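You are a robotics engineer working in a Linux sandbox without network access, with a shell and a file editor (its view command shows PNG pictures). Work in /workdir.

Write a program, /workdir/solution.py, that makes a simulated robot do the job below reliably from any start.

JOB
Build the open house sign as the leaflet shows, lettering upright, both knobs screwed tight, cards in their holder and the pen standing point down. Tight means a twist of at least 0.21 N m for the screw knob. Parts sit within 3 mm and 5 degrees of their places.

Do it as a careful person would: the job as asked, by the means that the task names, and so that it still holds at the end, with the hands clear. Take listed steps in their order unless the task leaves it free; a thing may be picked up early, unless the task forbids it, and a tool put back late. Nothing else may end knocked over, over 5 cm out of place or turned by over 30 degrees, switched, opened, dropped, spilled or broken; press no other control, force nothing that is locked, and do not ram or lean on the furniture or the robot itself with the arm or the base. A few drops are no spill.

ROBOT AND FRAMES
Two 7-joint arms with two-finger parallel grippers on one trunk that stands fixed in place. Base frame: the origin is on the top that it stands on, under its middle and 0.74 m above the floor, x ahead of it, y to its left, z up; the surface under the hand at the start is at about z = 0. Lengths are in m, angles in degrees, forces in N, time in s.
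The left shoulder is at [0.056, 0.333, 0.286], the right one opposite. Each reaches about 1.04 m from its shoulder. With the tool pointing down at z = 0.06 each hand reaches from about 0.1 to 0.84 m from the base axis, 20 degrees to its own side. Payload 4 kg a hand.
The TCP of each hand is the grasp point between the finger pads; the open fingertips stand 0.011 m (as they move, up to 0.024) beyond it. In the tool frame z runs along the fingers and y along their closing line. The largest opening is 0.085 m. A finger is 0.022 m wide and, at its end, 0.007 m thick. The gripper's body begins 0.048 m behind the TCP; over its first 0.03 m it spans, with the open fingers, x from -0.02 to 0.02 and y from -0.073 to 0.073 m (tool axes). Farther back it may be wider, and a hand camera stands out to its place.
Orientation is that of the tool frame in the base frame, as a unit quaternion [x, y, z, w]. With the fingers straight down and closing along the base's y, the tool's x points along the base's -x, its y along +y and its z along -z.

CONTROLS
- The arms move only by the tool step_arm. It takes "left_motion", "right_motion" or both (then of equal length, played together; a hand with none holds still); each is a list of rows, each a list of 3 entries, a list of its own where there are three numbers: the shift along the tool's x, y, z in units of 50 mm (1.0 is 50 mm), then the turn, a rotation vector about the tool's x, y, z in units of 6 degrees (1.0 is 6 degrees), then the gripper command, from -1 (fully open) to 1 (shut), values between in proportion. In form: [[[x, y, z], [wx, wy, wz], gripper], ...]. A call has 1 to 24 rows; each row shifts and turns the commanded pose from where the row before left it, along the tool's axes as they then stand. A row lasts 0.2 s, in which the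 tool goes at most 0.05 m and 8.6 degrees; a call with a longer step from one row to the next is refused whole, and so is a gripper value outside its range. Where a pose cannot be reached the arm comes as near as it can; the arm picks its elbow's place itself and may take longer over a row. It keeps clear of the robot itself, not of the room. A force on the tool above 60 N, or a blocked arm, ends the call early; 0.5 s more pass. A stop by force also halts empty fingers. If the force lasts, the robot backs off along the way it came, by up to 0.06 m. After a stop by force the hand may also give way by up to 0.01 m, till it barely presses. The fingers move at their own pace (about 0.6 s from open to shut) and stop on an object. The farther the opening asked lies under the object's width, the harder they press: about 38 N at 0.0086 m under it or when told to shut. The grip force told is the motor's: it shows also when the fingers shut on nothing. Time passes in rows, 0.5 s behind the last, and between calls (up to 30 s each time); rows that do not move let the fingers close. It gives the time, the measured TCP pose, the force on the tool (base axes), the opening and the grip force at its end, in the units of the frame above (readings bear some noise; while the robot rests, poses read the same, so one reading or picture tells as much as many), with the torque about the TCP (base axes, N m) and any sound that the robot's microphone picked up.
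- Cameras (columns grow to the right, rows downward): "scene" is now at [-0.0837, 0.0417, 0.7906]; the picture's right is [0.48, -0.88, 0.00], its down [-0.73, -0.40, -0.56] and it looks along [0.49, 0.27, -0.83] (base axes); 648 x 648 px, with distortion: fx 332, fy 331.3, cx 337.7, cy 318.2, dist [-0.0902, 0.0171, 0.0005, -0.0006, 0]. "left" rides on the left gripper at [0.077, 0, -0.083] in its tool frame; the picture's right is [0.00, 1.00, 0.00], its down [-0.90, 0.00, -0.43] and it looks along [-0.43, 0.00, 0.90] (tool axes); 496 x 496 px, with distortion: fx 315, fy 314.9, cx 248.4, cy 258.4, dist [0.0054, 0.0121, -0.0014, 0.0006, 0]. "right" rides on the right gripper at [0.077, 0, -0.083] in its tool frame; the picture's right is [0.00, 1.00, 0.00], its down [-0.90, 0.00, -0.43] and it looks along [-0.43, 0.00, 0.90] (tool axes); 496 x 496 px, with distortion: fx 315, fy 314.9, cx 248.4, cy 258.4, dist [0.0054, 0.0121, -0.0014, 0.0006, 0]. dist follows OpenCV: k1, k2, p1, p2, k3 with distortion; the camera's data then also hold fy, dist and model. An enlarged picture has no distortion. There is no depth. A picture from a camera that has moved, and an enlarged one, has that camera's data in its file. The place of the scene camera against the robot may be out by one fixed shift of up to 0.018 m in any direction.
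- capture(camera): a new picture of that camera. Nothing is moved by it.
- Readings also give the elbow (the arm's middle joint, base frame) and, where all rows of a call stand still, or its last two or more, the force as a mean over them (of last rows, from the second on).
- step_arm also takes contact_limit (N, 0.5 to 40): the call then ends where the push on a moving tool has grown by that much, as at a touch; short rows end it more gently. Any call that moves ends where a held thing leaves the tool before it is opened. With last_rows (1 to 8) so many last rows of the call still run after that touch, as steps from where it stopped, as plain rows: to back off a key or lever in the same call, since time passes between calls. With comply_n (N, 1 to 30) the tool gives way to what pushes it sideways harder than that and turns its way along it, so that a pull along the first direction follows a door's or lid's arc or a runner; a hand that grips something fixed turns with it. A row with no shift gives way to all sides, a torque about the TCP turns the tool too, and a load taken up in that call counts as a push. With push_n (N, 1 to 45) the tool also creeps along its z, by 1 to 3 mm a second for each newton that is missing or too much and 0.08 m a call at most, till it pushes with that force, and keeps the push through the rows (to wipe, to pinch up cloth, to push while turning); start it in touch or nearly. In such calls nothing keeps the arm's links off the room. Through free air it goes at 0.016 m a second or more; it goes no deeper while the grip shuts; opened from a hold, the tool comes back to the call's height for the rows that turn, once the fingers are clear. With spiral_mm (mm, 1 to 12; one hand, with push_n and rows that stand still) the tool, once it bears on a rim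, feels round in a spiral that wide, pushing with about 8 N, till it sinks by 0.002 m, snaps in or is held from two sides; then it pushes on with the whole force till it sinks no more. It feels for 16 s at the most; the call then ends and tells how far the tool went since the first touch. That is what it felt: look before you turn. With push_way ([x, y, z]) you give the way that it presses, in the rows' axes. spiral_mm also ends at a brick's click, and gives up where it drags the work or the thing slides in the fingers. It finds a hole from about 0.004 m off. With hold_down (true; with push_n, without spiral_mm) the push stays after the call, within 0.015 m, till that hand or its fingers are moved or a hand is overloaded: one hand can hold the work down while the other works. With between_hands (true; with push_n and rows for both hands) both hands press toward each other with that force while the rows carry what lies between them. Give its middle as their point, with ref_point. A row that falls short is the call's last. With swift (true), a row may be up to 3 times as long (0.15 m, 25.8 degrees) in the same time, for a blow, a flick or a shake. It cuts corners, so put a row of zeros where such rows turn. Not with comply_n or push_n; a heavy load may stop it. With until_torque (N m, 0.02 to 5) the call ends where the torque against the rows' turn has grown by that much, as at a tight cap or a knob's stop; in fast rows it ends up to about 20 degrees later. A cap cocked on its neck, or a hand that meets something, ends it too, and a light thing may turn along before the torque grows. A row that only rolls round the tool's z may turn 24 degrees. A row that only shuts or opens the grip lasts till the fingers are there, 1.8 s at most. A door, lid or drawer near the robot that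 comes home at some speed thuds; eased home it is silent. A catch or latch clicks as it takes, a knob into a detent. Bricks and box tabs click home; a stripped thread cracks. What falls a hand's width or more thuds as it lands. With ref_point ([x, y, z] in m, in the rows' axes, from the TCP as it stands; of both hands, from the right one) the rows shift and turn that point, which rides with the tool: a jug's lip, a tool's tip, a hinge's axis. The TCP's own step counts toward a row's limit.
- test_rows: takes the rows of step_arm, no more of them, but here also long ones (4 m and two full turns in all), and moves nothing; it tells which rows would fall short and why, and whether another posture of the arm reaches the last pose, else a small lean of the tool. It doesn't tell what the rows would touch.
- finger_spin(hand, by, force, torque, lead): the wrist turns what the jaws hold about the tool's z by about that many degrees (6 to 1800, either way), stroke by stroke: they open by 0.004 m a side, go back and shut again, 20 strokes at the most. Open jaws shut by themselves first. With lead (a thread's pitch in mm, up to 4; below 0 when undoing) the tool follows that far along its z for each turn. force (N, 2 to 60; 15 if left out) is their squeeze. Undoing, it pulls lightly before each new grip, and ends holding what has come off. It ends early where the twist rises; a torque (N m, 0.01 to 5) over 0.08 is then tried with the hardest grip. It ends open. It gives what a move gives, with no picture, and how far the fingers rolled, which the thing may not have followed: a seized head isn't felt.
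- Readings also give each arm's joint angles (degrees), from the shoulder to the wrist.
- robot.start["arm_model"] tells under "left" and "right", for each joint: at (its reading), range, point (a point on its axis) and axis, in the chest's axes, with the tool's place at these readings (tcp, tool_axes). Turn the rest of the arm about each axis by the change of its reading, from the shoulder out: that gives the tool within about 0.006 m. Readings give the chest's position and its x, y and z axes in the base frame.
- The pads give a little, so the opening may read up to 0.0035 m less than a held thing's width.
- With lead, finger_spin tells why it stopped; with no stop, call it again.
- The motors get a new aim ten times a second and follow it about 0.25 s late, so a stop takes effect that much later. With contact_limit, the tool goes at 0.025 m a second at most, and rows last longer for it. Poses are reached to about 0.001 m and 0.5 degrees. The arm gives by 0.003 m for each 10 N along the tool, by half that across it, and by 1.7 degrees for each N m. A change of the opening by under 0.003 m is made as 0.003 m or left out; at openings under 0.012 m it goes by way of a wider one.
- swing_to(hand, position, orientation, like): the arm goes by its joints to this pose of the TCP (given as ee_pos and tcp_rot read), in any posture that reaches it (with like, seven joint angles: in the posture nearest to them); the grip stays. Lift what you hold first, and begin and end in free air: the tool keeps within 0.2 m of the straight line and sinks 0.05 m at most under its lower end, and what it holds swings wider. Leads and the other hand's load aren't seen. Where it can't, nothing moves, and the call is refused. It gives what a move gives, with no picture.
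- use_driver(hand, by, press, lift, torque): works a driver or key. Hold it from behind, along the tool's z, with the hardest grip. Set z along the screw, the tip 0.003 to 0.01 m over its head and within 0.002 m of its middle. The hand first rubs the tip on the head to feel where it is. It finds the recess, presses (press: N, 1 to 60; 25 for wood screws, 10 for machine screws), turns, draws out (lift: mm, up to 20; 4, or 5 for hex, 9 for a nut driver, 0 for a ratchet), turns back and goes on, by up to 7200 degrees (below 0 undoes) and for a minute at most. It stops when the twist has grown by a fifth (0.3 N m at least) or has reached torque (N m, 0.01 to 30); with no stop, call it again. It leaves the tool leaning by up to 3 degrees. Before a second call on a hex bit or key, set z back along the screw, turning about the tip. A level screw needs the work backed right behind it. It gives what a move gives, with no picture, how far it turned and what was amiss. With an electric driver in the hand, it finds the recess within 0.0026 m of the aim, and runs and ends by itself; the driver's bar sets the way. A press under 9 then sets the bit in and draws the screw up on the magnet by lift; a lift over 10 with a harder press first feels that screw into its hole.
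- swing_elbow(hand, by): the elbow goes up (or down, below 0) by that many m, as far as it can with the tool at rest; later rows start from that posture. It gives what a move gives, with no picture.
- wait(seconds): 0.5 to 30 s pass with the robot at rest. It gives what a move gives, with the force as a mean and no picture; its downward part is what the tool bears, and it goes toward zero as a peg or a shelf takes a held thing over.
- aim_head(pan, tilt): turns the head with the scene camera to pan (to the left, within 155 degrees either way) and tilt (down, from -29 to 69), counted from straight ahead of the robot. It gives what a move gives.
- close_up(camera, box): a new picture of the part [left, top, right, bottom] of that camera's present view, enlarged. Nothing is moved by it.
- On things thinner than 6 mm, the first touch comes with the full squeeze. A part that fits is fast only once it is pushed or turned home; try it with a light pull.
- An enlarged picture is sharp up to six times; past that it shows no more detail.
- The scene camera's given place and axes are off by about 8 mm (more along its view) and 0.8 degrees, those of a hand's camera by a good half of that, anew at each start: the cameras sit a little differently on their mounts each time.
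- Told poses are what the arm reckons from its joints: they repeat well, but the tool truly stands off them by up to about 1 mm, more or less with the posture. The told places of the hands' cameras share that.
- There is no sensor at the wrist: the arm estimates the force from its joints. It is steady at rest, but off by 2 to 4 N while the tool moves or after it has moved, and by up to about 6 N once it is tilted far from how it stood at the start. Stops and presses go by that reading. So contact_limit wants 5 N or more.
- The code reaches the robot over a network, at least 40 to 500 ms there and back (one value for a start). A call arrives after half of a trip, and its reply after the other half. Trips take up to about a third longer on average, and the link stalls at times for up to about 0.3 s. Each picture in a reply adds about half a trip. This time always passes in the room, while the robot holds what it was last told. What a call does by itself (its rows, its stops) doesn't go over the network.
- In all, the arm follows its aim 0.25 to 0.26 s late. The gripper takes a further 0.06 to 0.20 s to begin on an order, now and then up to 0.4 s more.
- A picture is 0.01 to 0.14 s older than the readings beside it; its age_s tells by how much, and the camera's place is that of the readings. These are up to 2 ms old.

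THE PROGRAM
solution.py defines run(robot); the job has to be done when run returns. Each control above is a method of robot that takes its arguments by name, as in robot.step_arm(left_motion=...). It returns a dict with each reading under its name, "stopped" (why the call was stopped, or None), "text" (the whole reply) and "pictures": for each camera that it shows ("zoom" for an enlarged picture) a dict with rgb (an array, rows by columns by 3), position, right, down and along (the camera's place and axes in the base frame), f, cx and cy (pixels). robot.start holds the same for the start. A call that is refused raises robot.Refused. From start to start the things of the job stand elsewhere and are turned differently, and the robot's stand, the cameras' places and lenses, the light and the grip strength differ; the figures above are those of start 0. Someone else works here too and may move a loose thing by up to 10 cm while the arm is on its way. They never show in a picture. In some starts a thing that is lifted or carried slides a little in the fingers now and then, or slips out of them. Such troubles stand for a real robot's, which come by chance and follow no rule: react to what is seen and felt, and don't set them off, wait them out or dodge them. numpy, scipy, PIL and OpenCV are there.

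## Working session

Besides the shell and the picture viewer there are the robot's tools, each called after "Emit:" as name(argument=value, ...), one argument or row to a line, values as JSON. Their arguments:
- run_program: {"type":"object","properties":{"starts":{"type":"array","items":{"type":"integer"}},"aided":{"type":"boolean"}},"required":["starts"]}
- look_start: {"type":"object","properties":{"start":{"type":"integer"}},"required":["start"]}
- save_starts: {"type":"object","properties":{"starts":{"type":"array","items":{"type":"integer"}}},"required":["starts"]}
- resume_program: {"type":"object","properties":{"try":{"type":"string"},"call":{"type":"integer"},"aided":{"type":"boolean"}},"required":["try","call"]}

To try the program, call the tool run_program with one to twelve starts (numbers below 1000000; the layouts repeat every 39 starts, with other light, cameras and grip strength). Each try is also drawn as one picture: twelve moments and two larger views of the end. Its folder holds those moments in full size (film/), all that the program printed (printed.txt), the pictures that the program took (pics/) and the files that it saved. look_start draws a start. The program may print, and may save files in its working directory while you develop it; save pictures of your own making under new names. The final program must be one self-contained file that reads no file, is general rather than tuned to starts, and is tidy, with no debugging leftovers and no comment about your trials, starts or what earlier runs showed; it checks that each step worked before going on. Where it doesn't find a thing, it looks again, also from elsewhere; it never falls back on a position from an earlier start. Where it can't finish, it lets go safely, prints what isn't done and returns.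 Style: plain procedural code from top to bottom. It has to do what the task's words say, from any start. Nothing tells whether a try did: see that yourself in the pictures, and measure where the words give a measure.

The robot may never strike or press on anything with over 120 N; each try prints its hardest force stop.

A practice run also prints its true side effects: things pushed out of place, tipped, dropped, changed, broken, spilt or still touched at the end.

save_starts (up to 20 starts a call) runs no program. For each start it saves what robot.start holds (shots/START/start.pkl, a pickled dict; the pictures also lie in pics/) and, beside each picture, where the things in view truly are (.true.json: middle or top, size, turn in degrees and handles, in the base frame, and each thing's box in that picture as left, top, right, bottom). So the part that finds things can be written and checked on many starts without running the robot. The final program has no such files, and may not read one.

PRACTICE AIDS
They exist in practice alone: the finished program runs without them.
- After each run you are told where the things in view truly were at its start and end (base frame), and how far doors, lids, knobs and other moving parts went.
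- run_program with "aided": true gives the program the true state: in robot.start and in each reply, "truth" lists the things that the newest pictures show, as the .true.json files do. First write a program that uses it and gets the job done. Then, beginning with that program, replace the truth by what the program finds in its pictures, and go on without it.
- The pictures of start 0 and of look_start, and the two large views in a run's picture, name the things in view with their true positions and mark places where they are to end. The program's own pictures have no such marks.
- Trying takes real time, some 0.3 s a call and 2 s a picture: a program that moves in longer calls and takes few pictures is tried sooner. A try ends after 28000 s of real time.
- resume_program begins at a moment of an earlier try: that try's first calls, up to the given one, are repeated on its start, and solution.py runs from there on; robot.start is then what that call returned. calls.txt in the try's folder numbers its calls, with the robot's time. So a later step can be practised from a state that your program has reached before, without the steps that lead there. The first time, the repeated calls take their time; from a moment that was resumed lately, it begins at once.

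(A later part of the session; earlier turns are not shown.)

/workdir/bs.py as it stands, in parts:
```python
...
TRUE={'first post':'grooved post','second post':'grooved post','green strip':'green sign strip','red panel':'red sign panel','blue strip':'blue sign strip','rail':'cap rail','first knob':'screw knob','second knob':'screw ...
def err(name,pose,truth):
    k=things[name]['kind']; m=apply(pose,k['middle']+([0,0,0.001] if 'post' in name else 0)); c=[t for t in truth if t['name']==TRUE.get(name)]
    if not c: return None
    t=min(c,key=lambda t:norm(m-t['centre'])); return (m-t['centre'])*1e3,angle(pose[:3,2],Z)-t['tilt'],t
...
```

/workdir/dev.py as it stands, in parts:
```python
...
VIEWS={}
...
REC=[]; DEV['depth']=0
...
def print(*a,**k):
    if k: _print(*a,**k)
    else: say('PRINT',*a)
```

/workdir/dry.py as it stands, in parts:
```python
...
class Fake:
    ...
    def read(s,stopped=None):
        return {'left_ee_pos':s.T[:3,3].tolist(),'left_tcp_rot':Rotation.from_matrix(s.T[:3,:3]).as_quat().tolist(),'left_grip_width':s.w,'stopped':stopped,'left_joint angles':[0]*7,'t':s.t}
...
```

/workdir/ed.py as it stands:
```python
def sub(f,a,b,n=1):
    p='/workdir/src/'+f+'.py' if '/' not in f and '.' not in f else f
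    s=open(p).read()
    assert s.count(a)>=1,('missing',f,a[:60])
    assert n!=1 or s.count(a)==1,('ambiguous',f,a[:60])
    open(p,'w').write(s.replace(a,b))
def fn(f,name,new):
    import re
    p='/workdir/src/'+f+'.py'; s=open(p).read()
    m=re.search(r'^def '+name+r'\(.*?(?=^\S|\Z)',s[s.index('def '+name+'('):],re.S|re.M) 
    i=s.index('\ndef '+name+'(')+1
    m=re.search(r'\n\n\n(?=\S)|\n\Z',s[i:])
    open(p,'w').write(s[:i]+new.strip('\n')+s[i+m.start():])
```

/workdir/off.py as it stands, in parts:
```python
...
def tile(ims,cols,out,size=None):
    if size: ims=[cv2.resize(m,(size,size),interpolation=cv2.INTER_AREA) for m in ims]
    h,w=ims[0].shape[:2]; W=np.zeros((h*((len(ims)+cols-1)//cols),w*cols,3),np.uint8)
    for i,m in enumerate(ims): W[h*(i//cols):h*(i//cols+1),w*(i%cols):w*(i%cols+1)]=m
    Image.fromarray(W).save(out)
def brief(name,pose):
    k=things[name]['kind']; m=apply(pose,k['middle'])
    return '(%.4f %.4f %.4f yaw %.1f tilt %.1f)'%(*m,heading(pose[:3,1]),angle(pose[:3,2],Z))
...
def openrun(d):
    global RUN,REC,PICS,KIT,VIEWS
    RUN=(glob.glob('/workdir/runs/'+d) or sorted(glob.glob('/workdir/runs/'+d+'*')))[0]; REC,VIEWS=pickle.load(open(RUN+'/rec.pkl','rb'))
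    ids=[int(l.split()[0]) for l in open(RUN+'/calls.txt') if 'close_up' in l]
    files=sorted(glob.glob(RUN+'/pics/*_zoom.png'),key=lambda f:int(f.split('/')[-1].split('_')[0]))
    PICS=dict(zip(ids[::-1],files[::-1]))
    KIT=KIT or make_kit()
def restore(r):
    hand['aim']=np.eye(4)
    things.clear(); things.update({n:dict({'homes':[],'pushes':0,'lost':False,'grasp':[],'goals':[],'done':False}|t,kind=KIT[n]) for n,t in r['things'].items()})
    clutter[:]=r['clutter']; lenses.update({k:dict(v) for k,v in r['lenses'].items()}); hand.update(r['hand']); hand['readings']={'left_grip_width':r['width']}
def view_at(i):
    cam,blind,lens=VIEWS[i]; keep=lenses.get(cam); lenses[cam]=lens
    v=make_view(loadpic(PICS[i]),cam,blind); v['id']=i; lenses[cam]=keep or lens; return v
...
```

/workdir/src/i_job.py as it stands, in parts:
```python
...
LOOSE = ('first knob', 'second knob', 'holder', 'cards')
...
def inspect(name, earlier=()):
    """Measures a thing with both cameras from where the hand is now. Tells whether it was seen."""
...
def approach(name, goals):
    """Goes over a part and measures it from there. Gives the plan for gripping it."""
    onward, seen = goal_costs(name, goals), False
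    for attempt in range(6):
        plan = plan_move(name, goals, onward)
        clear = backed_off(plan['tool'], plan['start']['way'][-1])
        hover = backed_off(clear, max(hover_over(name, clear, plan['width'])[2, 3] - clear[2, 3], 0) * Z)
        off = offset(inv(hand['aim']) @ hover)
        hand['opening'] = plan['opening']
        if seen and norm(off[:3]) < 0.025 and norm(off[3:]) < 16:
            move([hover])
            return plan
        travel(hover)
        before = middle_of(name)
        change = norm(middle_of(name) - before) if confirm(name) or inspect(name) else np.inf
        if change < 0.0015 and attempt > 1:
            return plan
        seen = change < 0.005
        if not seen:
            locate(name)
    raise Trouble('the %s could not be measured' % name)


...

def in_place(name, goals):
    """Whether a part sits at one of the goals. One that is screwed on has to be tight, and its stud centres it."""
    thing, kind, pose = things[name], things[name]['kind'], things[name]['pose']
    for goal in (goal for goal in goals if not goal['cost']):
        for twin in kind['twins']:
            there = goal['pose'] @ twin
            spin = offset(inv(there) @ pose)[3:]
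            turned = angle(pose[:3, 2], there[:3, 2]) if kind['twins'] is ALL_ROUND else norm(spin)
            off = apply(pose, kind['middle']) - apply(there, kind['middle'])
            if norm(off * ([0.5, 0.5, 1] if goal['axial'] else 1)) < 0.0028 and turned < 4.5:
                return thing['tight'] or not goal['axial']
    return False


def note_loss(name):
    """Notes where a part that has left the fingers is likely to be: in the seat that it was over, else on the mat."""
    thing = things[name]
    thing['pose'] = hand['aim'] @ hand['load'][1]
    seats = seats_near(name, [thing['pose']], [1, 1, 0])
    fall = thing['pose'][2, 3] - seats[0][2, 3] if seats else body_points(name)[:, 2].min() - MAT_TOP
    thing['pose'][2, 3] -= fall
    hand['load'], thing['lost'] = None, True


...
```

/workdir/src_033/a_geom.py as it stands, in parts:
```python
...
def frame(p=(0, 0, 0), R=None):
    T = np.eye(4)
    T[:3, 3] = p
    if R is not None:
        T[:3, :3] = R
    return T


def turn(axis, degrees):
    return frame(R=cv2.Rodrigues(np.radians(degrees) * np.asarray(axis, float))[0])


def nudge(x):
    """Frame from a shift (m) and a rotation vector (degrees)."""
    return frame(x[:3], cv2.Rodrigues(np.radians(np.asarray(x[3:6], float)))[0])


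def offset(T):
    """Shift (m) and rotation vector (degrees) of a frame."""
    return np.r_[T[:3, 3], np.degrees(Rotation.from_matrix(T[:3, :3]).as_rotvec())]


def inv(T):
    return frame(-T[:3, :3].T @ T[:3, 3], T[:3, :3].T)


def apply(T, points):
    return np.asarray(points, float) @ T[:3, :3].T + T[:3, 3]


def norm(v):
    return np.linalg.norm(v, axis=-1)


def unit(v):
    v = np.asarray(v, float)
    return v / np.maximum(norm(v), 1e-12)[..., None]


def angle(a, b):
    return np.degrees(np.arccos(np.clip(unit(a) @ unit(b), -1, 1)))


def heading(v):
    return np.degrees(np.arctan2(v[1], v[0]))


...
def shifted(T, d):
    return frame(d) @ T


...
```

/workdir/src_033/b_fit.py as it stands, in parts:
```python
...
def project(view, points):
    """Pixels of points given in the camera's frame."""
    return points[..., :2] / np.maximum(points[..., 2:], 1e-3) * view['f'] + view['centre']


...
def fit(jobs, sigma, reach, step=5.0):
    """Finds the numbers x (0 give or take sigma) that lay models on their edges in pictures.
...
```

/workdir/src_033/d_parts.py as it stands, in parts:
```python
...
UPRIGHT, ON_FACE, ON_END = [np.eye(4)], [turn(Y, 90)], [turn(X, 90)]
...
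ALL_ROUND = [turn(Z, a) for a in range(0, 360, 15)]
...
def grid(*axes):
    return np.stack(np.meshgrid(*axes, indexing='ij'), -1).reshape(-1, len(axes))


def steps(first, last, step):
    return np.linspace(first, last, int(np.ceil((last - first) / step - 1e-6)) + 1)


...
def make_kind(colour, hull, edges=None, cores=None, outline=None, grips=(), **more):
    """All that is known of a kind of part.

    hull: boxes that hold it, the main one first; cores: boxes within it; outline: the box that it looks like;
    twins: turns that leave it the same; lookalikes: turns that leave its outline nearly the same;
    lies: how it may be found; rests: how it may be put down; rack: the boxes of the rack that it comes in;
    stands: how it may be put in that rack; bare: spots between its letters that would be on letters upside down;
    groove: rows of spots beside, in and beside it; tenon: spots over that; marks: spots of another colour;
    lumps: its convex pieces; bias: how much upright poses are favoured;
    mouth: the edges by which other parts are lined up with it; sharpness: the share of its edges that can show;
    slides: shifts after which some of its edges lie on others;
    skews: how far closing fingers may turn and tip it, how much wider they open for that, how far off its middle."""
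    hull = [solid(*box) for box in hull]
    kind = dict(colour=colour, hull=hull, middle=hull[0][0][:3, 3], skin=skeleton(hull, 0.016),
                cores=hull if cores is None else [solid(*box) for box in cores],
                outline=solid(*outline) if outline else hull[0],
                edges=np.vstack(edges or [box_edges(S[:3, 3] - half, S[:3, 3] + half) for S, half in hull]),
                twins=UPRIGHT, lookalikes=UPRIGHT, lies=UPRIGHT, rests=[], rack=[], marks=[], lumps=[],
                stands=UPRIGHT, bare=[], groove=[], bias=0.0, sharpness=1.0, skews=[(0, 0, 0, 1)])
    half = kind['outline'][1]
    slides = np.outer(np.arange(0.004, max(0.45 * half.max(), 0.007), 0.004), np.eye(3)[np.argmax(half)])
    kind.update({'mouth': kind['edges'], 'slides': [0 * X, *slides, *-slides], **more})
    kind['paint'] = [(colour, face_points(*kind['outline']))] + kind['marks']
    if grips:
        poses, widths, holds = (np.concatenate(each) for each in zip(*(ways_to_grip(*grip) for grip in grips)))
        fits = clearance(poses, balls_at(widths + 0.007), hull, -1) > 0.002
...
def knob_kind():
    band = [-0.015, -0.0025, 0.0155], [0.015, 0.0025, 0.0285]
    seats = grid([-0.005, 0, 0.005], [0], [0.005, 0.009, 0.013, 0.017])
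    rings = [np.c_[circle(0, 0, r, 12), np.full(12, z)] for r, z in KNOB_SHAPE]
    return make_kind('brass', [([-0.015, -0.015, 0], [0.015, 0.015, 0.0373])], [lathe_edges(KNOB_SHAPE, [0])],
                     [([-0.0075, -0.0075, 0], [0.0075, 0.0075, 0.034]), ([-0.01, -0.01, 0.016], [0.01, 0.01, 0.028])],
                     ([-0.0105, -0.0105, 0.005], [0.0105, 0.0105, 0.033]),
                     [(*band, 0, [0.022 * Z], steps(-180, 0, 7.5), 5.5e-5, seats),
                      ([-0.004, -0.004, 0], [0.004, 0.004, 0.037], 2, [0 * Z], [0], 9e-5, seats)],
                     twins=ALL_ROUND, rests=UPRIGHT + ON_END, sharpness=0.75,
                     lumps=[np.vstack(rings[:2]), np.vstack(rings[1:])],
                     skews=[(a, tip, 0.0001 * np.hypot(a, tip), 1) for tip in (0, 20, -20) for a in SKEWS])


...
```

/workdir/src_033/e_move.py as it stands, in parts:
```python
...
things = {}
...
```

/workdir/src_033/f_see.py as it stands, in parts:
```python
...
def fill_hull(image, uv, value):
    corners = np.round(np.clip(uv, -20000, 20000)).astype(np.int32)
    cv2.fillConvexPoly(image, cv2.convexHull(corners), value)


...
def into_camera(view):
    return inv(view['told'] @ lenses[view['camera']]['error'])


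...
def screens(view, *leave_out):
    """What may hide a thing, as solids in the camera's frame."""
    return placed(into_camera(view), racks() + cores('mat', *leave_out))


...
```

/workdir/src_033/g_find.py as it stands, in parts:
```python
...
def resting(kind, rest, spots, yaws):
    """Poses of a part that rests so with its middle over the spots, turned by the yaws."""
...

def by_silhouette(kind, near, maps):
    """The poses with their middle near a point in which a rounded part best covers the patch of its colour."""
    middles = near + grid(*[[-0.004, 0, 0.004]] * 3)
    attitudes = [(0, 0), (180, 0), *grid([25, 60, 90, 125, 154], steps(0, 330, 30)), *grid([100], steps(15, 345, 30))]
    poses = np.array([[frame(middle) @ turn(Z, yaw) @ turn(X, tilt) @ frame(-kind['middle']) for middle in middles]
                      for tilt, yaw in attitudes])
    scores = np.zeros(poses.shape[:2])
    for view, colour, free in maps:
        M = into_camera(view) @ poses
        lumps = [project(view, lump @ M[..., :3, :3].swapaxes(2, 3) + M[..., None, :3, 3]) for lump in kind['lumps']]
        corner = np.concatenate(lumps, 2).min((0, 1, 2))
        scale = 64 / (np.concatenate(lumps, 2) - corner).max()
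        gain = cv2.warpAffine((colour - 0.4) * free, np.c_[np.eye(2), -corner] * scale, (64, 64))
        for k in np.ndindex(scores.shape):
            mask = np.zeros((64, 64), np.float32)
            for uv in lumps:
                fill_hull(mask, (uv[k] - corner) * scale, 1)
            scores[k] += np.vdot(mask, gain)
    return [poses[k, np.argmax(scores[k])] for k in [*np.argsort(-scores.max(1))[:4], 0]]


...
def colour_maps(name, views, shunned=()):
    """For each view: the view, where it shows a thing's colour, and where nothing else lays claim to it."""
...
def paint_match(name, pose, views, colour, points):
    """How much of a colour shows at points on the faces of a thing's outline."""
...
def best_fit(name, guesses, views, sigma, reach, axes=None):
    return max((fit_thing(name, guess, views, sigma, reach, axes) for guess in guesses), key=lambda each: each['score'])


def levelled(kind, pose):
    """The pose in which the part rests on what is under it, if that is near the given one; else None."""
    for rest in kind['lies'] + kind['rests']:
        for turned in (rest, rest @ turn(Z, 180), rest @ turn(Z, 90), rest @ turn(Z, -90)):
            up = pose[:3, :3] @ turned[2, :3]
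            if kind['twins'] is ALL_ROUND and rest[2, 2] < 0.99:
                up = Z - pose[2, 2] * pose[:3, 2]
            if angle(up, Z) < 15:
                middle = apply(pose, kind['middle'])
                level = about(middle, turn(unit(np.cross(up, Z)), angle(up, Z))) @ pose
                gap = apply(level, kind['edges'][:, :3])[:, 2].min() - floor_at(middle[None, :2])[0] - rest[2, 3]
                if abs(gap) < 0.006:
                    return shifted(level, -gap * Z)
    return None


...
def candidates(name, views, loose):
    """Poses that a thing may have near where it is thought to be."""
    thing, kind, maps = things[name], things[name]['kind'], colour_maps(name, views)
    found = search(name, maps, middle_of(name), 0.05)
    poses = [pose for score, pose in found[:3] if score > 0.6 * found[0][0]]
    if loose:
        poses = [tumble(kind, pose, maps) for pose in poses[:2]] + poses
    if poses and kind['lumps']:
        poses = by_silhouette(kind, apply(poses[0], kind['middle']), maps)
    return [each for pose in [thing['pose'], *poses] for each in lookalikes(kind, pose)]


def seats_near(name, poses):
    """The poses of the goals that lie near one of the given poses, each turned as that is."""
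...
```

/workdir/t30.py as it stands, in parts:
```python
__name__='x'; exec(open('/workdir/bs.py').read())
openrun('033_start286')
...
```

```bash
cd /workdir && python - <<'E'
exec(open('/workdir/ed.py').read())
fn('g_find','seats_near','''def seats_near(name, poses, axes=1):
    """The poses of the goals that lie near one of the given poses (along the axes), each turned as that is."""
    kind, seats = things[name]['kind'], []
    for goal in things[name]['goals']:
        pose = min(poses, key=lambda pose: norm((pose - goal['pose'])[:3, 3]))
        if goal['hosts'] and not goal['cost'] and norm((pose - goal['pose'])[:3, 3] * axes) < 0.02:
            seats.append(min(goal['pose'] @ np.array(kind['twins']), key=lambda seat: np.abs(seat - pose).sum()))
    return seats
''')
sub('i_job',"seats_near(name, [thing['pose']], [1, 1, 0])","seats_near(name, [thing['pose']], X + Y)")
fn('i_job','in_place','''def in_place(name, goals):
    """Whether a part sits at one of the goals; one that is screwed on has to be tight.

    A stud centres what is screwed on it, and two posts centre what lies between them, so seeming off counts less."""
    thing, kind, pose = things[name], things[name]['kind'], things[name]['pose']
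    for goal in (goal for goal in goals if not goal['cost']):
        weights = [0.5, 0.5, 1] if goal['axial'] else [1, 0.3, 1] if len(goal['hosts']) > 1 else 1
        for twin in kind['twins']:
            there = goal['pose'] @ twin
            spin = offset(inv(there) @ pose)[3:]
            turned = angle(pose[:3, 2], there[:3, 2]) if kind['twins'] is ALL_ROUND else norm(spin)
            off = apply(inv(there) @ pose, kind['middle']) - kind['middle']
            if norm(off * weights) < 0.0028 and turned < 4.5:
                return thing['tight'] or not goal['axial']
    return False
''')
sub('i_job',"seen = change < 0.005\n","seen = change < 0.005 + 0.002 * attempt\n")
sub('g_find',"for pose in poses[:2]] + poses","for pose in [*poses[:2], thing['pose']]] + poses")
E
cp -r src src_034a
cat > vb.py <<'E'
# variants of fit_thing's slack on the recorded three-picture inspections
import os; __name__='x'; exec(open('/workdir/bs.py').read())
openrun(sys.argv[1]); settle=lambda:None
def variant(hs):
    def fit_thing(name, guess, views, sigma, reach, axes=None, hosts=()):
        kind = things[name]['kind']
        pivot = frame(apply(guess, kind['middle']), None if axes is None else axes[:3, :3])
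        rest = inv(pivot) @ guess
        def placing(i, k):
            M = into_camera(views[i])
            return lambda x: M @ shifted(pivot, x[6:].reshape(-1, 3)[i]) @ nudge(x) @ rest
        jobs = [(view, kind, placing(i, -1), screens(view, name)) for i, view in enumerate(views)]
        x, tally = fit(jobs, [*sigma, *np.repeat([0.0007 if v['camera']=='scene' else hs for v in views],3)], reach)
        points, found = tally.reshape(-1, len(views), 2).sum(1).T
        pose = pivot @ nudge(x) @ rest
        paint = [paint_match(name, pose, views, *each) for each in kind['paint']]
        return dict(pose=pose, found=found[0], share=found[0] / (points[0] + 3) / kind['sharpness'], paint=paint[0],
                    score=found[0] / (points[0] + 20) + 0.3 * sum(paint) + kind['bias'] * (pose[2, 2] > 0.8))
    return fit_thing
groups={}
for r in REC:
    if r['what']=='fit' and r['views'][0]>sorted(VIEWS)[9] and len(r['views'])==3 and r['axes'] is None and r['name'] in TRUE and r['name']!='base': groups.setdefault(tuple(r['views']),[]).append(r)
_cand=candidates; CACHE={}
def candidates(name,views,loose):
    k=('c',loose,things[name]['pose'].tobytes())
    if k not in CACHE: CACHE[k]=_cand(name,views,loose)
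    return CACHE[k]
_conv=convincing; LAST=[]
def convincing(f): LAST.append(f); return _conv(f)
for ids,rs in groups.items():
    r=rs[0]; name=r['name']; CACHE.clear(); out=[]
    if r["things"][name]["pose"] is None or not(r["things"][name]["moved"] or name in LOOSE): continue
    restore(r); views=[view_at(i) for i in ids]; both_views=lambda *a:views[-2:]
    for hs in eval(os.environ.get('S','[0,0.0001,0.0004]')):
        fit_thing=variant(hs); restore(r); ok=inspect(name,views[:-2]); e=err(name,LAST[-1]['pose'],r['truth'])
        out.append('%d %.2f %6.1f %6.1f |'%(ok,LAST[-1]['share'],norm(e[0]) if e else -1,e[1] if e else 0))
    print(RUN[-12:],'%3d %-11s |'%(ids[0],name),*out,flush=True)
E
cat bs.sh; (time python vb.py 033_start259) 2>&1 | tail -32
```

```text
#!/bin/sh
# runs a benchmark script on two cores: bs.sh script.py runs...
s=$1; shift
[ $# = 0 ] && set -- $(ls runs | grep -E '^02[13]_')
printf '%s\n' "$@" | OMP_NUM_THREADS=1 OPENBLAS_NUM_THREADS=1 xargs -P2 -n1 python $s
033_start259  35 cards       | 1 0.68    2.5    0.1 | 1 0.68    2.5    0.1 | 1 0.69    2.7    0.1 |
033_start259  43 holder      | 1 0.72    2.8    0.0 | 1 0.72    2.8    0.0 | 1 0.75    2.9    0.0 |
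033_start259  51 second knob | 1 0.67    3.4   -0.0 | 1 0.68    3.4    0.0 | 1 0.68    3.4   -0.0 |
033_start259  60 first knob  | 1 0.73    3.3    0.0 | 1 0.73    3.3    0.0 | 1 0.72    3.1    0.0 |
033_start259  74 first knob  | 1 0.57    3.5    0.0 | 1 0.58    3.6   -0.0 | 1 0.60    3.6   -0.0 |
033_start259 141 second knob | 1 0.64    3.1   -0.0 | 1 0.64    3.1    0.0 | 1 0.64    3.1    0.0 |
033_start259 157 second knob | 1 0.64    3.1    0.0 | 1 0.64    3.1    0.0 | 1 0.64    3.1    0.0 |
033_start259 174 second knob | 1 0.64    2.9    0.0 | 1 0.64    2.9   -0.0 | 1 0.65    3.0    0.0 |
033_start259 190 second knob | 1 0.66    3.3    0.0 | 1 0.67    3.3   -0.0 | 1 0.67    3.3   -0.0 |
033_start259 206 second knob | 1 0.65    3.1   -0.0 | 1 0.65    3.1   -0.0 | 1 0.64    3.1    0.0 |
033_start259 223 second knob | 1 0.62    3.1    0.0 | 1 0.63    3.1   -0.0 | 1 0.63    3.1    0.0 |
033_start259 232 second knob | 1 0.75    3.4    0.0 | 1 0.75    3.4    0.0 | 1 0.75    3.4    0.0 |
033_start259 274 second knob | 0 0.40    5.3  -90.0 | 0 0.40    5.3  -90.0 | 0 0.40    5.3  -90.0 |
033_start259 286 second knob | 1 0.51    5.2   62.0 | 1 0.52    5.2   61.9 | 0 0.42    4.8  -90.0 |
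033_start259 348 second knob | 0 0.42    2.5 -124.0 | 0 0.43    2.5 -124.0 | 0 0.44    2.5 -124.0 |
033_start259 359 second knob | 0 0.45    3.9  -34.0 | 0 0.45    3.9  -34.0 | 0 0.46    3.9  -34.0 |
033_start259 379 second knob | 0 0.48    4.0  -34.0 | 0 0.47    4.0  -34.0 | 0 0.47    4.0  -34.0 |
033_start259 434 second knob | 0 0.50    3.9  -34.0 | 0 0.50    3.9  -34.0 | 1 0.50    4.0  -34.0 |
033_start259 454 second knob | 0 0.47    3.7  -34.0 | 0 0.47    3.7  -34.0 | 0 0.47    3.7  -34.0 |

real	2m42.784s
user	2m42.675s
sys	0m0.105s
```

```bash
cd /workdir && cat > kt.py <<'E'
import glob,pickle,collections,numpy as np
C=collections.Counter()
for d in sorted(glob.glob('runs/0*')):
    try: R,V=pickle.load(open(d+'/rec.pkl','rb'))
    except Exception: continue
    seen=set()
    for r in R:
        if r['what']!='fit' or 'knob' not in r['name'] or r['axes'] is not None or len(r['views'])<2 or r['hand'].get('load'): continue
        p=r['result']['pose'][:3,3]
        ts=[t for t in r['truth'] if t['name']=='screw knob' and np.linalg.norm(np.array(t['centre'])-p)<0.045]
        for t in ts:
            k=(tuple(np.round(np.array(t['centre'])/0.01)),t['tilt']//10)
            if k in seen: continue
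            seen.add(k); z=t['centre'][2]
            odd=not(t['tilt']<4 or abs(t['tilt']-90)<4)
            C['odd' if odd else 'table' if z<0.0205 else 'usual']+=1
            if odd or z<0.0205: print(d[5:],r['views'],r['name'],t['centre'],t['tilt'],'lost' if r['things'][r['name']].get('lost') else '')
print(C)
E
python kt.py
```

```text
021_start3 [5, 8, 11] second knob [0.188, 0.127, 0.015] 90 
021_start4 [6, 9, 12] second knob [0.172, 0.173, 0.015] 90 
021_start6 [114, 115] second knob [0.395, 0.031, 0.015] 90 
021_start6 [140, 141] second knob [0.305, 0.031, 0.019] 0 
023_start0 [69, 70] first knob [0.482, 0.169, 0.015] 90 
023_start0 [95, 96] first knob [0.486, 0.17, 0.019] 0 
023_start40 [5, 8, 11] first knob [0.532, 0.254, 0.019] 157 
023_start40 [5, 8, 11] second knob [0.152, 0.335, 0.015] 90 
023_start51 [5, 8, 11] first knob [0.177, 0.187, 0.015] 90 
023_start51 [5, 8, 11] second knob [0.517, 0.403, 0.018] 123 
023_start51 [89, 90] second knob [0.522, 0.352, 0.015] 90 
023_start51 [437, 438] second knob [0.268, 0.356, 0.045] 123 
023_start54 [5, 8, 11] second knob [0.532, 0.375, 0.015] 90 
023_start54 [125, 126] second knob [0.521, 0.392, 0.015] 90 
023_start55 [5, 8, 11] first knob [0.513, 0.297, 0.016] 99 
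023_start55 [5, 8, 11] second knob [0.182, 0.23, 0.015] 90 
023_start59 [5, 8, 11] second knob [0.544, 0.5, 0.015] 90 
023_start64 [149, 150] second knob [0.436, -0.01, 0.019] 0 
023_start66 [5, 8, 11] first knob [0.128, 0.224, 0.015] 90 
023_start66 [5, 8, 11] second knob [0.459, 0.373, 0.016] 99 
023_start66 [78, 79] first knob [0.083, 0.261, 0.015] 90 
023_start67 [5, 8, 11] second knob [0.498, 0.205, 0.015] 90 
023_start72 [5, 8, 11] first knob [0.173, 0.37, 0.015] 90 
024_start0 [85, 86] first knob [0.276, -0.02, 0.015] 90 
024_start0 [112, 113] first knob [0.275, -0.02, 0.019] 0 
024_start0 [136, 137] second knob [0.486, 0.169, 0.019] 0 
024_start40 [8, 11, 14, 18] first knob [0.532, 0.254, 0.019] 157 
024_start40 [8, 11, 14, 18] second knob [0.152, 0.335, 0.015] 90 
024_start51 [8, 11, 14, 18] first knob [0.517, 0.403, 0.018] 123 
024_start51 [8, 11, 14, 18] second knob [0.177, 0.187, 0.015] 90 
024_start51 [86, 87] first knob [0.451, 0.173, 0.027] 157 
024_start51 [169, 172, 173] second knob [0.2, 0.211, 0.019] 0 
024_start54 [8, 11, 14, 18] second knob [0.532, 0.375, 0.015] 90 
024_start54 [86, 87] first knob [0.164, 0.771, 0.019] 0 
024_start55 [8, 11, 14, 18] first knob [0.513, 0.297, 0.016] 99 
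024_start55 [8, 11, 14, 18] second knob [0.182, 0.23, 0.015] 90 
024_start55 [121, 122] first knob [0.454, 0.116, 0.023] 75 
024_start59 [7, 10, 13, 16] first knob [0.544, 0.5, 0.015] 90 
024_start64 [138, 139] second knob [0.432, -0.005, 0.015] 90 
024_start64 [166, 167] second knob [0.435, -0.011, 0.019] 0 
024_start66 [8, 11, 14, 18] first knob [0.459, 0.373, 0.016] 99 
024_start66 [8, 11, 14, 18] second knob [0.128, 0.224, 0.015] 90 
024_start66 [198, 199] second knob [0.352, -0.123, 0.015] 90 
024_start66 [284, 285] second knob [0.366, -0.01, 0.019] 0 
024_start67 [8, 11, 14, 18] first knob [0.498, 0.205, 0.015] 90 
024_start67 [427, 428] first knob [0.479, 0.464, 0.015] 90 
024_start67 [536, 539, 542, 543] first knob [0.549, 0.557, 0.015] 75 
024_start72 [8, 11, 14, 18] first knob [0.173, 0.37, 0.015] 90 
027_start106 [9, 12, 15, 19] first knob [0.498, 0.205, 0.015] 90 
027_start120 [7, 10, 13, 17] first knob [0.188, 0.127, 0.015] 90 
027_start121 [8, 11, 14, 18] first knob [0.172, 0.173, 0.015] 90 
027_start122 [8, 11, 14, 18] first knob [0.173, 0.218, 0.015] 90 
027_start126 [6, 9, 12, 15] first knob [0.173, 0.276, 0.015] 90 
027_start126 [6, 9, 12, 15] first knob [0.542, 0.342, 0.015] 90 
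027_start128 [8, 11, 14, 18] first knob [0.154, 0.274, 0.015] 90 
027_start130 [102, 105, 106] first knob [0.277, 0.121, 0.027] 157 lost
027_start131 [7, 10, 13, 17] first knob [0.178, 0.263, 0.015] 90 
027_start90 [7, 10, 13, 17] first knob [0.177, 0.187, 0.015] 90 
027_start90 [7, 10, 13, 17] first knob [0.517, 0.403, 0.018] 123 
028_start166 [9, 12, 15, 19] first knob [0.127, 0.216, 0.015] 90 
028_start166 [9, 12, 15, 19] first knob [0.491, 0.222, 0.015] 90 
028_start166 [165, 166] second knob [0.276, -0.02, 0.019] 0 
028_start173 [9, 12, 15, 19] first knob [0.181, 0.294, 0.015] 90 
028_start174 [6, 9, 12, 16] first knob [0.181, 0.208, 0.015] 90 
028_start175 [6, 9, 12, 16] first knob [0.155, 0.251, 0.015] 90 
028_start177 [8, 11, 14, 18] first knob [0.143, 0.322, 0.015] 90 
028_start177 [116, 117] first knob [0.516, 0.257, 0.019] 157 lost
028_start177 [181, 182] first knob [0.435, 0.04, 0.019] 0 lost
028_start178 [84, 85] first knob [0.355, -0.01, 0.019] 0 
028_start180 [9, 12, 15, 19] first knob [0.184, 0.225, 0.015] 90 
028_start182 [9, 12, 15, 19] first knob [0.133, 0.205, 0.015] 90 
028_start182 [113, 114] first knob [0.356, -0.01, 0.019] 0 
028_start187 [9, 12, 15, 19] first knob [0.537, 0.339, 0.015] 90 
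028_start187 [142, 143] second knob [0.395, 0.029, 0.019] 0 
028_start192 [8, 11, 14, 18] first knob [0.206, 0.263, 0.017] 105 
028_start192 [8, 11, 14, 18] first knob [0.54, 0.32, 0.015] 90 
028_start192 [86, 87] first knob [0.169, 0.246, 0.015] 90 lost
028_start193 [8, 11, 14, 18] first knob [0.488, 0.32, 0.015] 90 
032_start235 [7, 10, 13, 16] first knob [0.532, 0.254, 0.019] 157 
032_start235 [7, 10, 13, 16] first knob [0.152, 0.335, 0.015] 90 
032_start237 [7, 10, 13, 16] first knob [0.188, 0.127, 0.015] 90 
032_start237 [420, 421] second knob [0.541, 0.527, 0.015] 90 lost
032_start239 [9, 12, 15, 19] first knob [0.173, 0.218, 0.015] 90 
032_start246 [7, 10, 13, 17] first knob [0.517, 0.403, 0.018] 123 
032_start246 [7, 10, 13, 17] first knob [0.177, 0.187, 0.015] 90 
032_start249 [9, 12, 15, 19] first knob [0.532, 0.375, 0.015] 90 
032_start254 [7, 10, 13, 16] first knob [0.544, 0.5, 0.015] 90 
032_start261 [8, 11, 14, 18] first knob [0.459, 0.373, 0.016] 99 
032_start261 [8, 11, 14, 18] first knob [0.128, 0.224, 0.015] 90 
032_start262 [8, 11, 14, 18] second knob [0.498, 0.205, 0.015] 90 
032_start267 [8, 11, 14, 18] first knob [0.173, 0.37, 0.015] 90 
033_start259 [260, 261] second knob [0.355, -0.009, 0.015] 90 
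033_start259 [316, 317] second knob [0.364, -0.015, 0.015] 73 
033_start259 [342, 343] second knob [0.408, -0.037, 0.018] 124 
033_start273 [91, 92] first knob [0.485, 0.101, 0.019] 0 
033_start273 [144, 145] second knob [0.485, 0.178, 0.015] 90 lost
033_start273 [173, 174] second knob [0.485, 0.18, 0.019] 0 lost
033_start277 [8, 11, 14, 17] first knob [0.172, 0.173, 0.015] 90 
033_start284 [6, 9, 12, 16] first knob [0.154, 0.274, 0.015] 90 
033_start287 [8, 11, 14, 18] first knob [0.178, 0.263, 0.015] 90 
033_start287 [105, 108, 109] first knob [0.537, 0.121, 0.019] 0 lost
033_start290 [9, 12, 15, 19] first knob [0.181, 0.294, 0.015] 90 
033_start291 [6, 9, 12, 16] first knob [0.181, 0.208, 0.015] 90 
033_start292 [8, 11, 14, 17] first knob [0.155, 0.251, 0.015] 90 
033_start294 [7, 10, 13, 17] first knob [0.143, 0.322, 0.015] 90 
Counter({'usual': 391, 'table': 84, 'odd': 21})
```

```bash
cd /workdir && python - <<'E'
exec(open('/workdir/ed.py').read())
sub('g_find','''    for rest in kind['lies'] + kind['rests']:
        for turned in (rest, rest @ turn(Z, 180), rest @ turn(Z, 90), rest @ turn(Z, -90)):
            up = pose[:3, :3] @ turned[2, :3]
            if kind['twins'] is ALL_ROUND and rest[2, 2] < 0.99:
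                up = Z - pose[2, 2] * pose[:3, 2]
''','''    for rest in kind['lies'] + kind['rests'] + kind['facets']:
        for turned in (rest, rest @ turn(Z, 180), rest @ turn(Z, 90), rest @ turn(Z, -90)):
            up = pose[:3, :3] @ turned[2, :3]
            if kind['twins'] is ALL_ROUND:
                up = rest[2, 2] * pose[:3, 2] + norm(rest[2, :2]) * unit(Z - pose[2, 2] * pose[:3, 2])
''')
sub('d_parts','''    lies: how it may be found; rests: how it may be put down; rack: the boxes of the rack that it comes in;
    stands: how it may be put in that rack; bare: spots between its letters that would be on letters upside down;''','''    lies: how it may be found; facets: how else it may come to rest; rests: how it may be put down;
    rack: the boxes of the rack that it comes in; stands: how it may be put in that rack;
    bare: spots between its letters that would be on letters upside down;''')
sub('d_parts',"lies=UPRIGHT, rests=[], rack=[],","lies=UPRIGHT, facets=[], rests=[], rack=[],")
sub('d_parts',"twins=ALL_ROUND, rests=UPRIGHT + ON_END, sharpness=0.75,","twins=ALL_ROUND, facets=[turn(X, 123.5), turn(X, 157)], rests=UPRIGHT + ON_END, sharpness=0.75,")
E
grep -n "def unit" -A3 src/a_geom.py
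cat > kb.py <<'E'
# recorded knob inspections: src_033's functions against the present ones. python kb.py RUN [odd]
import os; __name__='x'; exec(open('/workdir/bs.py').read())
openrun(sys.argv[1]); settle=lambda:None
NEW={k:globals()[k] for k in ('levelled','candidates','judge','by_silhouette')}
src=open('/workdir/src_033/g_find.py').read(); OLD={}
for k in NEW:
    i=src.index('def '+k+'('); exec(src[i:src.index('\n\n\n',i)]); OLD[k]=globals()[k]
groups={}
for r in REC:
    if r['what']=='fit' and r['views'][0]>sorted(VIEWS)[9] and 1<len(r['views'])<4 and r['axes'] is None and os.environ.get('NAME','knob') in r['name']: groups.setdefault(tuple(r['views']),[]).append(r)
_fit=fit_thing; CACHE={}
def fit_thing(name,guess,views,sigma,reach,*a):
    k=(name,guess.tobytes(),tuple(sigma),reach)
    if k not in CACHE: CACHE[k]=_fit(name,guess,views,sigma,reach,*a)
    return CACHE[k]
_conv=convincing; LAST=[]
def convincing(f): LAST.append(f); return _conv(f)
n=0
for ids,rs in groups.items():
    r=rs[0]; name=r['name']; CACHE.clear(); out=[]
    if r["things"][name]["pose"] is None: continue
    restore(r); e=err(name,things[name]['pose'],r['truth'])
    if e is None or norm(e[0])>60: continue
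    t=e[2]; odd=not(t['tilt']<4 or abs(t['tilt']-90)<4)
    if os.environ.get('ODD') and not odd and t['centre'][2]>0.0205: continue
    views=[view_at(i) for i in ids]; both_views=lambda *a:views[-2:]; n+=1
    for V in (OLD,NEW):
        globals().update(V); restore(r); ok=inspect(name,views[:-2]); e=err(name,LAST[-1]['pose'],r['truth'])
        out.append((ok,LAST[-1]['share'],norm(e[0]),e[1]))
    bad=[not o[0] or o[2]>4 or abs(o[3])>8 for o in out]
    if odd or any(bad): print(RUN[-12:],'%3d v%d'%(ids[0],len(ids)),'z%.3f t%3d |'%(t['centre'][2],t['tilt']),*['%d %.2f %5.1f %6.1f |'%o for o in out],'BETTER' if bad[0]>bad[1] else 'WORSE' if bad[0]<bad[1] else 'both bad' if bad[0] else '',flush=True)
print('#',n)
E
time ODD=1 ./bs.sh kb.py 033_start259 032_start235 032_start246 032_start261 028_start177 028_start192 027_start130 027_start90
```

```text
45:def unit(v):
46-    v = np.asarray(v, float)
47-    return v / np.maximum(norm(v), 1e-12)[..., None]
48-
033_start259 260 v2 z0.015 t 90 | 1 0.70  12.8  -65.7 | 1 0.67   4.3   67.0 | both bad
033_start259 269 v2 z0.015 t 90 | 0 0.45   7.7   63.6 | 0 0.47   4.3   67.0 | both bad
032_start235  58 v3 z0.019 t157 | 1 0.85   0.7   -0.1 | 1 0.83   0.8    0.0 | 
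032_start235  68 v2 z0.019 t157 | 1 0.73   2.7    2.5 | 1 0.73   2.7    2.5 | 
# 3
033_start259 274 v3 z0.015 t 90 | 0 0.40   5.3  -90.0 | 0 0.50   4.3   67.0 | both bad
033_start259 286 v3 z0.015 t 90 | 1 0.51   5.2   62.0 | 1 0.51   4.3   67.0 | both bad
033_start259 295 v2 z0.015 t 90 | 1 0.53   4.1   60.6 | 1 0.50   4.9   67.0 | both bad
032_start246  58 v3 z0.018 t123 | 1 0.57   3.4  -33.0 | 1 0.92   1.2    0.5 | BETTER
# 2
033_start259 316 v2 z0.015 t 73 | 1 0.63   2.5   17.0 | 1 0.63   2.5   17.0 | both bad
033_start259 342 v2 z0.018 t124 | 0 0.49   4.0 -124.0 | 1 0.64   1.8   33.0 | both bad
032_start261  64 v3 z0.016 t 99 | 1 1.08   0.9    1.0 | 1 1.08   0.9    1.0 | 
# 2
033_start259 348 v3 z0.018 t124 | 0 0.42   2.5 -124.0 | 1 0.64   2.4   -0.5 | BETTER
033_start259 359 v3 z0.018 t124 | 0 0.45   3.9  -34.0 | 1 0.65   2.0   -0.5 | BETTER
028_start177 120 v3 z0.019 t157 | 1 1.01   0.7   -0.2 | 1 0.94   0.7   -0.0 | 
# 3
033_start259 379 v3 z0.018 t124 | 0 0.48   4.0  -34.0 | 0 0.48   4.0  -34.0 | both bad
033_start259 434 v3 z0.018 t124 | 0 0.50   3.9  -34.0 | 0 0.50   3.9  -34.0 | both bad
028_start192  60 v3 z0.017 t105 | 1 0.86   0.8   -0.7 | 1 0.86   0.8   -0.7 | 
033_start259 454 v3 z0.018 t124 | 0 0.47   3.7  -34.0 | 0 0.47   3.7  -34.0 | both bad
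# 12
# 3
027_start130 102 v3 z0.027 t157 | 1 0.78   1.4   -0.4 | 1 0.78   1.3   -0.0 | 
# 1
/027_start90  51 v3 z0.018 t123 | 1 0.60   3.3  -33.0 | 1 0.60   3.3  -33.0 | both bad
# 2
real	0m32.655s
user	1m1.234s
sys	0m0.530s
```

```bash
cd /workdir && cat > kb2.py <<'E'
import os; __name__='x'; exec(open('/workdir/bs.py').read())
for run,pic in (('027_start90',51),('033_start259',379),('033_start259',286),('033_start259',274),('033_start259',342),('033_start259',260)):
    openrun(run); r=[r for r in REC if r['what']=='fit' and r['views'][0]==pic][0]; restore(r); name=r['name']; kind=things[name]['kind']
    views=[view_at(i) for i in r['views']]; e=err(name,things[name]['pose'],r['truth']); print(run,pic,e[2]['centre'],e[2]['tilt'])
    maps=colour_maps(name,views); c=candidates(name,views,True)
    print('  cands',[brief(name,p) for p in c])
    for tilt in (0,90,123.5,157):
        poses=resting(kind,turn(X,tilt),np.tile(e[2]['centre'][:2],(24,1)),np.arange(0,360,15.))
        f=best_fit(name,poses[:1 if tilt==0 else 24],views,[0.004,0.004,0,0,0,6],0.005)
        print('  ',tilt,brief(name,f['pose']),'axis %.0f sh %.2f p %.2f sc %.2f'%(heading(f['pose'][:3,2]),f['share'],f['paint'],f['score']))
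E
python kb2.py
```

```text
027_start90 51 [0.517, 0.403, 0.018] 123
  cands ['(0.5162 0.4038 0.0186 yaw 65.0 tilt 0.0)', '(0.5178 0.4033 0.0167 yaw 60.0 tilt 154.0)', '(0.5178 0.4033 0.0167 yaw 45.0 tilt 100.0)', '(0.5178 0.4033 0.0167 yaw 30.0 tilt 154.0)', '(0.5178 0.4033 0.0167 yaw 30.0 tilt 125.0)', '(0.5178 0.4033 0.0167 yaw 90.0 tilt 0.0)']
   0 (0.5171 0.4031 0.0186 yaw 90.5 tilt 0.0) axis 0 sh 0.42 p 0.90 sc 0.57
   90 (0.5160 0.4035 0.0147 yaw -149.2 tilt 90.0) axis 31 sh 0.60 p 0.92 sc 0.70
   123.5 (0.5167 0.4032 0.0174 yaw 44.5 tilt 123.5) axis 44 sh 0.80 p 0.94 sc 0.85
   157 (0.5184 0.4040 0.0188 yaw 74.7 tilt 157.0) axis 75 sh 0.53 p 0.93 sc 0.66
033_start259 379 [0.408, -0.037, 0.018] 124
  cands ['(0.4022 -0.0386 0.0186 yaw 65.0 tilt 0.0)', '(0.4038 -0.0386 0.0208 yaw 180.0 tilt 125.0)', '(0.4078 -0.0386 0.0168 yaw 165.0 tilt 100.0)', '(0.4078 -0.0386 0.0208 yaw 180.0 tilt 60.0)', '(0.4078 -0.0386 0.0208 yaw 180.0 tilt 90.0)', '(0.4078 -0.0386 0.0168 yaw 90.0 tilt 0.0)']
   0 (0.4075 -0.0374 0.0186 yaw 90.1 tilt 0.0) axis 0 sh 0.33 p 0.90 sc 0.50
   90 (0.4066 -0.0385 0.0147 yaw -15.0 tilt 90.0) axis 165 sh 0.44 p 0.85 sc 0.56
   123.5 (0.4065 -0.0384 0.0174 yaw 168.3 tilt 123.5) axis 168 sh 0.66 p 0.83 sc 0.72
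   157 (0.4069 -0.0390 0.0188 yaw 164.1 tilt 157.0) axis 164 sh 0.49 p 0.87 sc 0.61
033_start259 286 [0.355, -0.009, 0.015] 90
  cands ['(0.3563 -0.0113 0.0186 yaw 100.0 tilt 0.0)', '(0.3548 -0.0120 0.0200 yaw -0.0 tilt 125.0)', '(0.3548 -0.0120 0.0200 yaw -0.0 tilt 154.0)', '(0.3548 -0.0120 0.0200 yaw 30.0 tilt 154.0)', '(0.3548 -0.0120 0.0200 yaw 30.0 tilt 25.0)', '(0.3548 -0.0120 0.0200 yaw 90.0 tilt 0.0)']
   0 (0.3553 -0.0094 0.0186 yaw 89.5 tilt 0.0) axis 0 sh 0.41 p 0.84 sc 0.54
   90 (0.3533 -0.0104 0.0147 yaw 179.1 tilt 90.0) axis -1 sh 0.50 p 0.75 sc 0.58
   123.5 (0.3539 -0.0109 0.0174 yaw -0.0 tilt 123.5) axis -0 sh 0.50 p 0.84 sc 0.61
   157 (0.3556 -0.0105 0.0188 yaw -1.2 tilt 157.0) axis -1 sh 0.49 p 0.92 sc 0.62
033_start259 274 [0.355, -0.009, 0.015] 90
  cands ['(0.3557 -0.0092 0.0278 yaw 31.2 tilt 24.3)', '(0.3559 -0.0125 0.0220 yaw 30.0 tilt 154.0)', '(0.3559 -0.0125 0.0220 yaw -0.0 tilt 154.0)', '(0.3559 -0.0125 0.0220 yaw -0.0 tilt 125.0)', '(0.3559 -0.0125 0.0220 yaw 30.0 tilt 25.0)', '(0.3559 -0.0125 0.0180 yaw 90.0 tilt 0.0)']
   0 (0.3554 -0.0100 0.0186 yaw 90.0 tilt 0.0) axis 0 sh 0.39 p 0.85 sc 0.53
   90 (0.3533 -0.0106 0.0147 yaw 179.1 tilt 90.0) axis -1 sh 0.56 p 0.77 sc 0.63
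   123.5 (0.3539 -0.0108 0.0174 yaw 0.1 tilt 123.5) axis 0 sh 0.51 p 0.88 sc 0.63
   157 (0.3555 -0.0107 0.0188 yaw -1.6 tilt 157.0) axis -2 sh 0.48 p 0.95 sc 0.63
033_start259 342 [0.408, -0.037, 0.018] 124
  cands ['(0.4342 -0.0117 0.0160 yaw -149.8 tilt 0.1)', '(0.4102 -0.0384 0.0162 yaw 180.0 tilt 154.0)', '(0.4102 -0.0384 0.0242 yaw 120.0 tilt 25.0)', '(0.4102 -0.0384 0.0202 yaw -0.0 tilt 125.0)', '(0.4142 -0.0384 0.0202 yaw -0.0 tilt 25.0)', '(0.4102 -0.0384 0.0242 yaw 90.0 tilt 0.0)']
   0 (0.4066 -0.0373 0.0186 yaw 88.3 tilt 0.0) axis 0 sh 0.61 p 0.80 sc 0.59
   90 (0.4085 -0.0357 0.0147 yaw -5.0 tilt 90.0) axis 175 sh 1.11 p 0.83 sc 0.91
   123.5 (0.4075 -0.0357 0.0174 yaw 168.5 tilt 123.5) axis 169 sh 1.11 p 0.93 sc 1.00
   157 (0.4084 -0.0381 0.0188 yaw 91.0 tilt 157.0) axis 91 sh 0.71 p 0.92 sc 0.73
033_start259 260 [0.355, -0.009, 0.015] 90
  cands ['(0.3542 -0.0120 0.0114 yaw -90.1 tilt 89.9)', '(0.3547 -0.0079 0.0235 yaw 30.0 tilt 154.0)', '(0.3547 -0.0079 0.0275 yaw 30.0 tilt 25.0)', '(0.3547 -0.0079 0.0275 yaw -0.0 tilt 25.0)', '(0.3547 -0.0079 0.0275 yaw 60.0 tilt 25.0)', '(0.3547 -0.0119 0.0275 yaw 90.0 tilt 0.0)']
   0 (0.3560 -0.0087 0.0186 yaw 89.7 tilt 0.0) axis 0 sh 0.56 p 0.74 sc 0.62
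   90 (0.3533 -0.0064 0.0147 yaw 179.5 tilt 90.0) axis -1 sh 0.81 p 0.60 sc 0.74
   123.5 (0.3541 -0.0069 0.0174 yaw 3.7 tilt 123.5) axis 4 sh 0.51 p 0.82 sc 0.61
   157 (0.3554 -0.0071 0.0188 yaw 120.2 tilt 157.0) axis 120 sh 0.71 p 0.74 sc 0.73
```

```bash
cd /workdir && python - <<'E'
exec(open('/workdir/ed.py').read())
fn('g_find','by_silhouette','''def by_silhouette(kind, near, tilt, maps):
    """The pose, so tilted and with its middle near a point, in which a rounded part best covers its colour."""
    poses = np.array([frame(near + shift) @ turn(Z, yaw) @ turn(X, tilt) @ frame(-kind['middle'])
                      for shift in grid(*[[-0.004, 0, 0.004]] * 3) for yaw in steps(0, 345 * (tilt > 0), 15)])
    scores = np.zeros(len(poses))
    for view, colour, free in maps:
        M = into_camera(view) @ poses
        lumps = [project(view, lump @ M[:, :3, :3].swapaxes(1, 2) + M[:, None, :3, 3]) for lump in kind['lumps']]
        corner = np.concatenate(lumps, 1).min((0, 1))
        scale = 64 / (np.concatenate(lumps, 1) - corner).max()
        gain = cv2.warpAffine((colour - 0.4) * free, np.c_[np.eye(2), -corner] * scale, (64, 64))
        for k in range(len(poses)):
            mask = np.zeros((64, 64), np.float32)
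            for uv in lumps:
                fill_hull(mask, (uv[k] - corner) * scale, 1)
            scores[k] += np.vdot(mask, gain)
    return poses[np.argmax(scores)]
''')
sub('g_find','''        poses = by_silhouette(kind, apply(poses[0], kind['middle']), maps)
''','''        near = apply(poses[0], kind['middle'])
        poses = [by_silhouette(kind, near, tilt, maps) for tilt in (0, 25, 65, 90, 102, 124, 157)]
''')
E
time ODD=1 ./bs.sh kb.py 033_start259 032_start235 032_start246 032_start261 028_start177 028_start192 027_start130 027_start90
```

```text
033_start259 260 v2 z0.015 t 90 | 1 0.70  12.8  -65.7 | 1 0.67   4.3   67.0 | both bad
033_start259 269 v2 z0.015 t 90 | 0 0.45   7.7   63.6 | 0 0.43   4.1   67.0 | both bad
032_start235  58 v3 z0.019 t157 | 1 0.85   0.7   -0.1 | 1 0.83   0.8   -0.0 | 
032_start235  68 v2 z0.019 t157 | 1 0.73   2.7    2.5 | 1 0.73   2.7    2.5 | 
# 3
033_start259 274 v3 z0.015 t 90 | 0 0.40   5.3  -90.0 | 1 0.51   4.4   67.0 | both bad
033_start259 286 v3 z0.015 t 90 | 1 0.51   5.2   62.0 | 1 0.55   4.4   67.0 | both bad
033_start259 295 v2 z0.015 t 90 | 1 0.53   4.1   60.6 | 1 0.67   2.9    0.0 | BETTER
032_start246  58 v3 z0.018 t123 | 1 0.57   3.4  -33.0 | 1 0.91   1.2    0.5 | BETTER
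# 2
033_start259 316 v2 z0.015 t 73 | 1 0.63   2.5   17.0 | 1 0.63   2.5   17.0 | both bad
033_start259 342 v2 z0.018 t124 | 0 0.49   4.0 -124.0 | 1 1.10   3.6  -34.0 | both bad
032_start261  64 v3 z0.016 t 99 | 1 1.08   0.9    1.0 | 1 1.08   0.9    1.1 | 
# 2
033_start259 348 v3 z0.018 t124 | 0 0.42   2.5 -124.0 | 1 0.64   2.3   -0.5 | BETTER
033_start259 359 v3 z0.018 t124 | 0 0.45   3.9  -34.0 | 1 0.65   2.0   -0.5 | BETTER
028_start177 120 v3 z0.019 t157 | 1 1.01   0.7   -0.2 | 1 0.94   0.7    0.0 | 
# 3
033_start259 379 v3 z0.018 t124 | 0 0.48   4.0  -34.0 | 1 0.66   2.2   -0.5 | BETTER
033_start259 434 v3 z0.018 t124 | 0 0.50   3.9  -34.0 | 1 0.67   2.1   -0.5 | BETTER
028_start192  60 v3 z0.017 t105 | 1 0.86   0.8   -0.7 | 1 0.85   0.8   -0.5 | 
033_start259 454 v3 z0.018 t124 | 0 0.47   3.7  -34.0 | 1 0.65   1.7   -0.5 | BETTER
# 12
# 3
027_start130 102 v3 z0.027 t157 | 1 0.78   1.4   -0.4 | 1 0.78   1.3    0.0 | 
# 1
/027_start90  51 v3 z0.018 t123 | 1 0.60   3.3  -33.0 | 1 0.81   0.7    0.5 | BETTER
# 2
real	0m41.340s
user	1m18.203s
sys	0m0.494s
```

```bash
cd /workdir && time ./bs.sh kb.py $(ls runs | grep -E '^03[23]_' | grep -v 033_start259) 2>&1 | grep -v '^#'
```

```text
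032_start235  58 v3 z0.019 t157 | 1 0.85   0.7   -0.1 | 1 0.83   0.8   -0.0 | 
032_start235  68 v2 z0.019 t157 | 1 0.73   2.7    2.5 | 1 0.73   2.7    2.5 | 
032_start235 148 v2 z0.023 t 90 | 1 0.59   8.9   -2.7 | 1 0.53   4.4   67.0 | both bad
032_start246  58 v3 z0.018 t123 | 1 0.57   3.4  -33.0 | 1 0.91   1.2    0.5 | BETTER
032_start261  64 v3 z0.016 t 99 | 1 1.08   0.9    1.0 | 1 1.08   0.9    1.1 | 
033_start277  85 v2 z0.027 t  0 | 1 0.57   0.6    0.0 | 1 0.70   0.4  157.0 | WORSE
033_start280  88 v2 z0.027 t  0 | 1 0.58   0.5    0.0 | 1 0.78   0.6  157.0 | WORSE
033_start294 113 v2 z0.027 t  0 | 1 0.59   1.3    0.0 | 1 0.70   1.5  157.0 | WORSE
real	2m18.326s
user	4m26.816s
sys	0m1.795s
```

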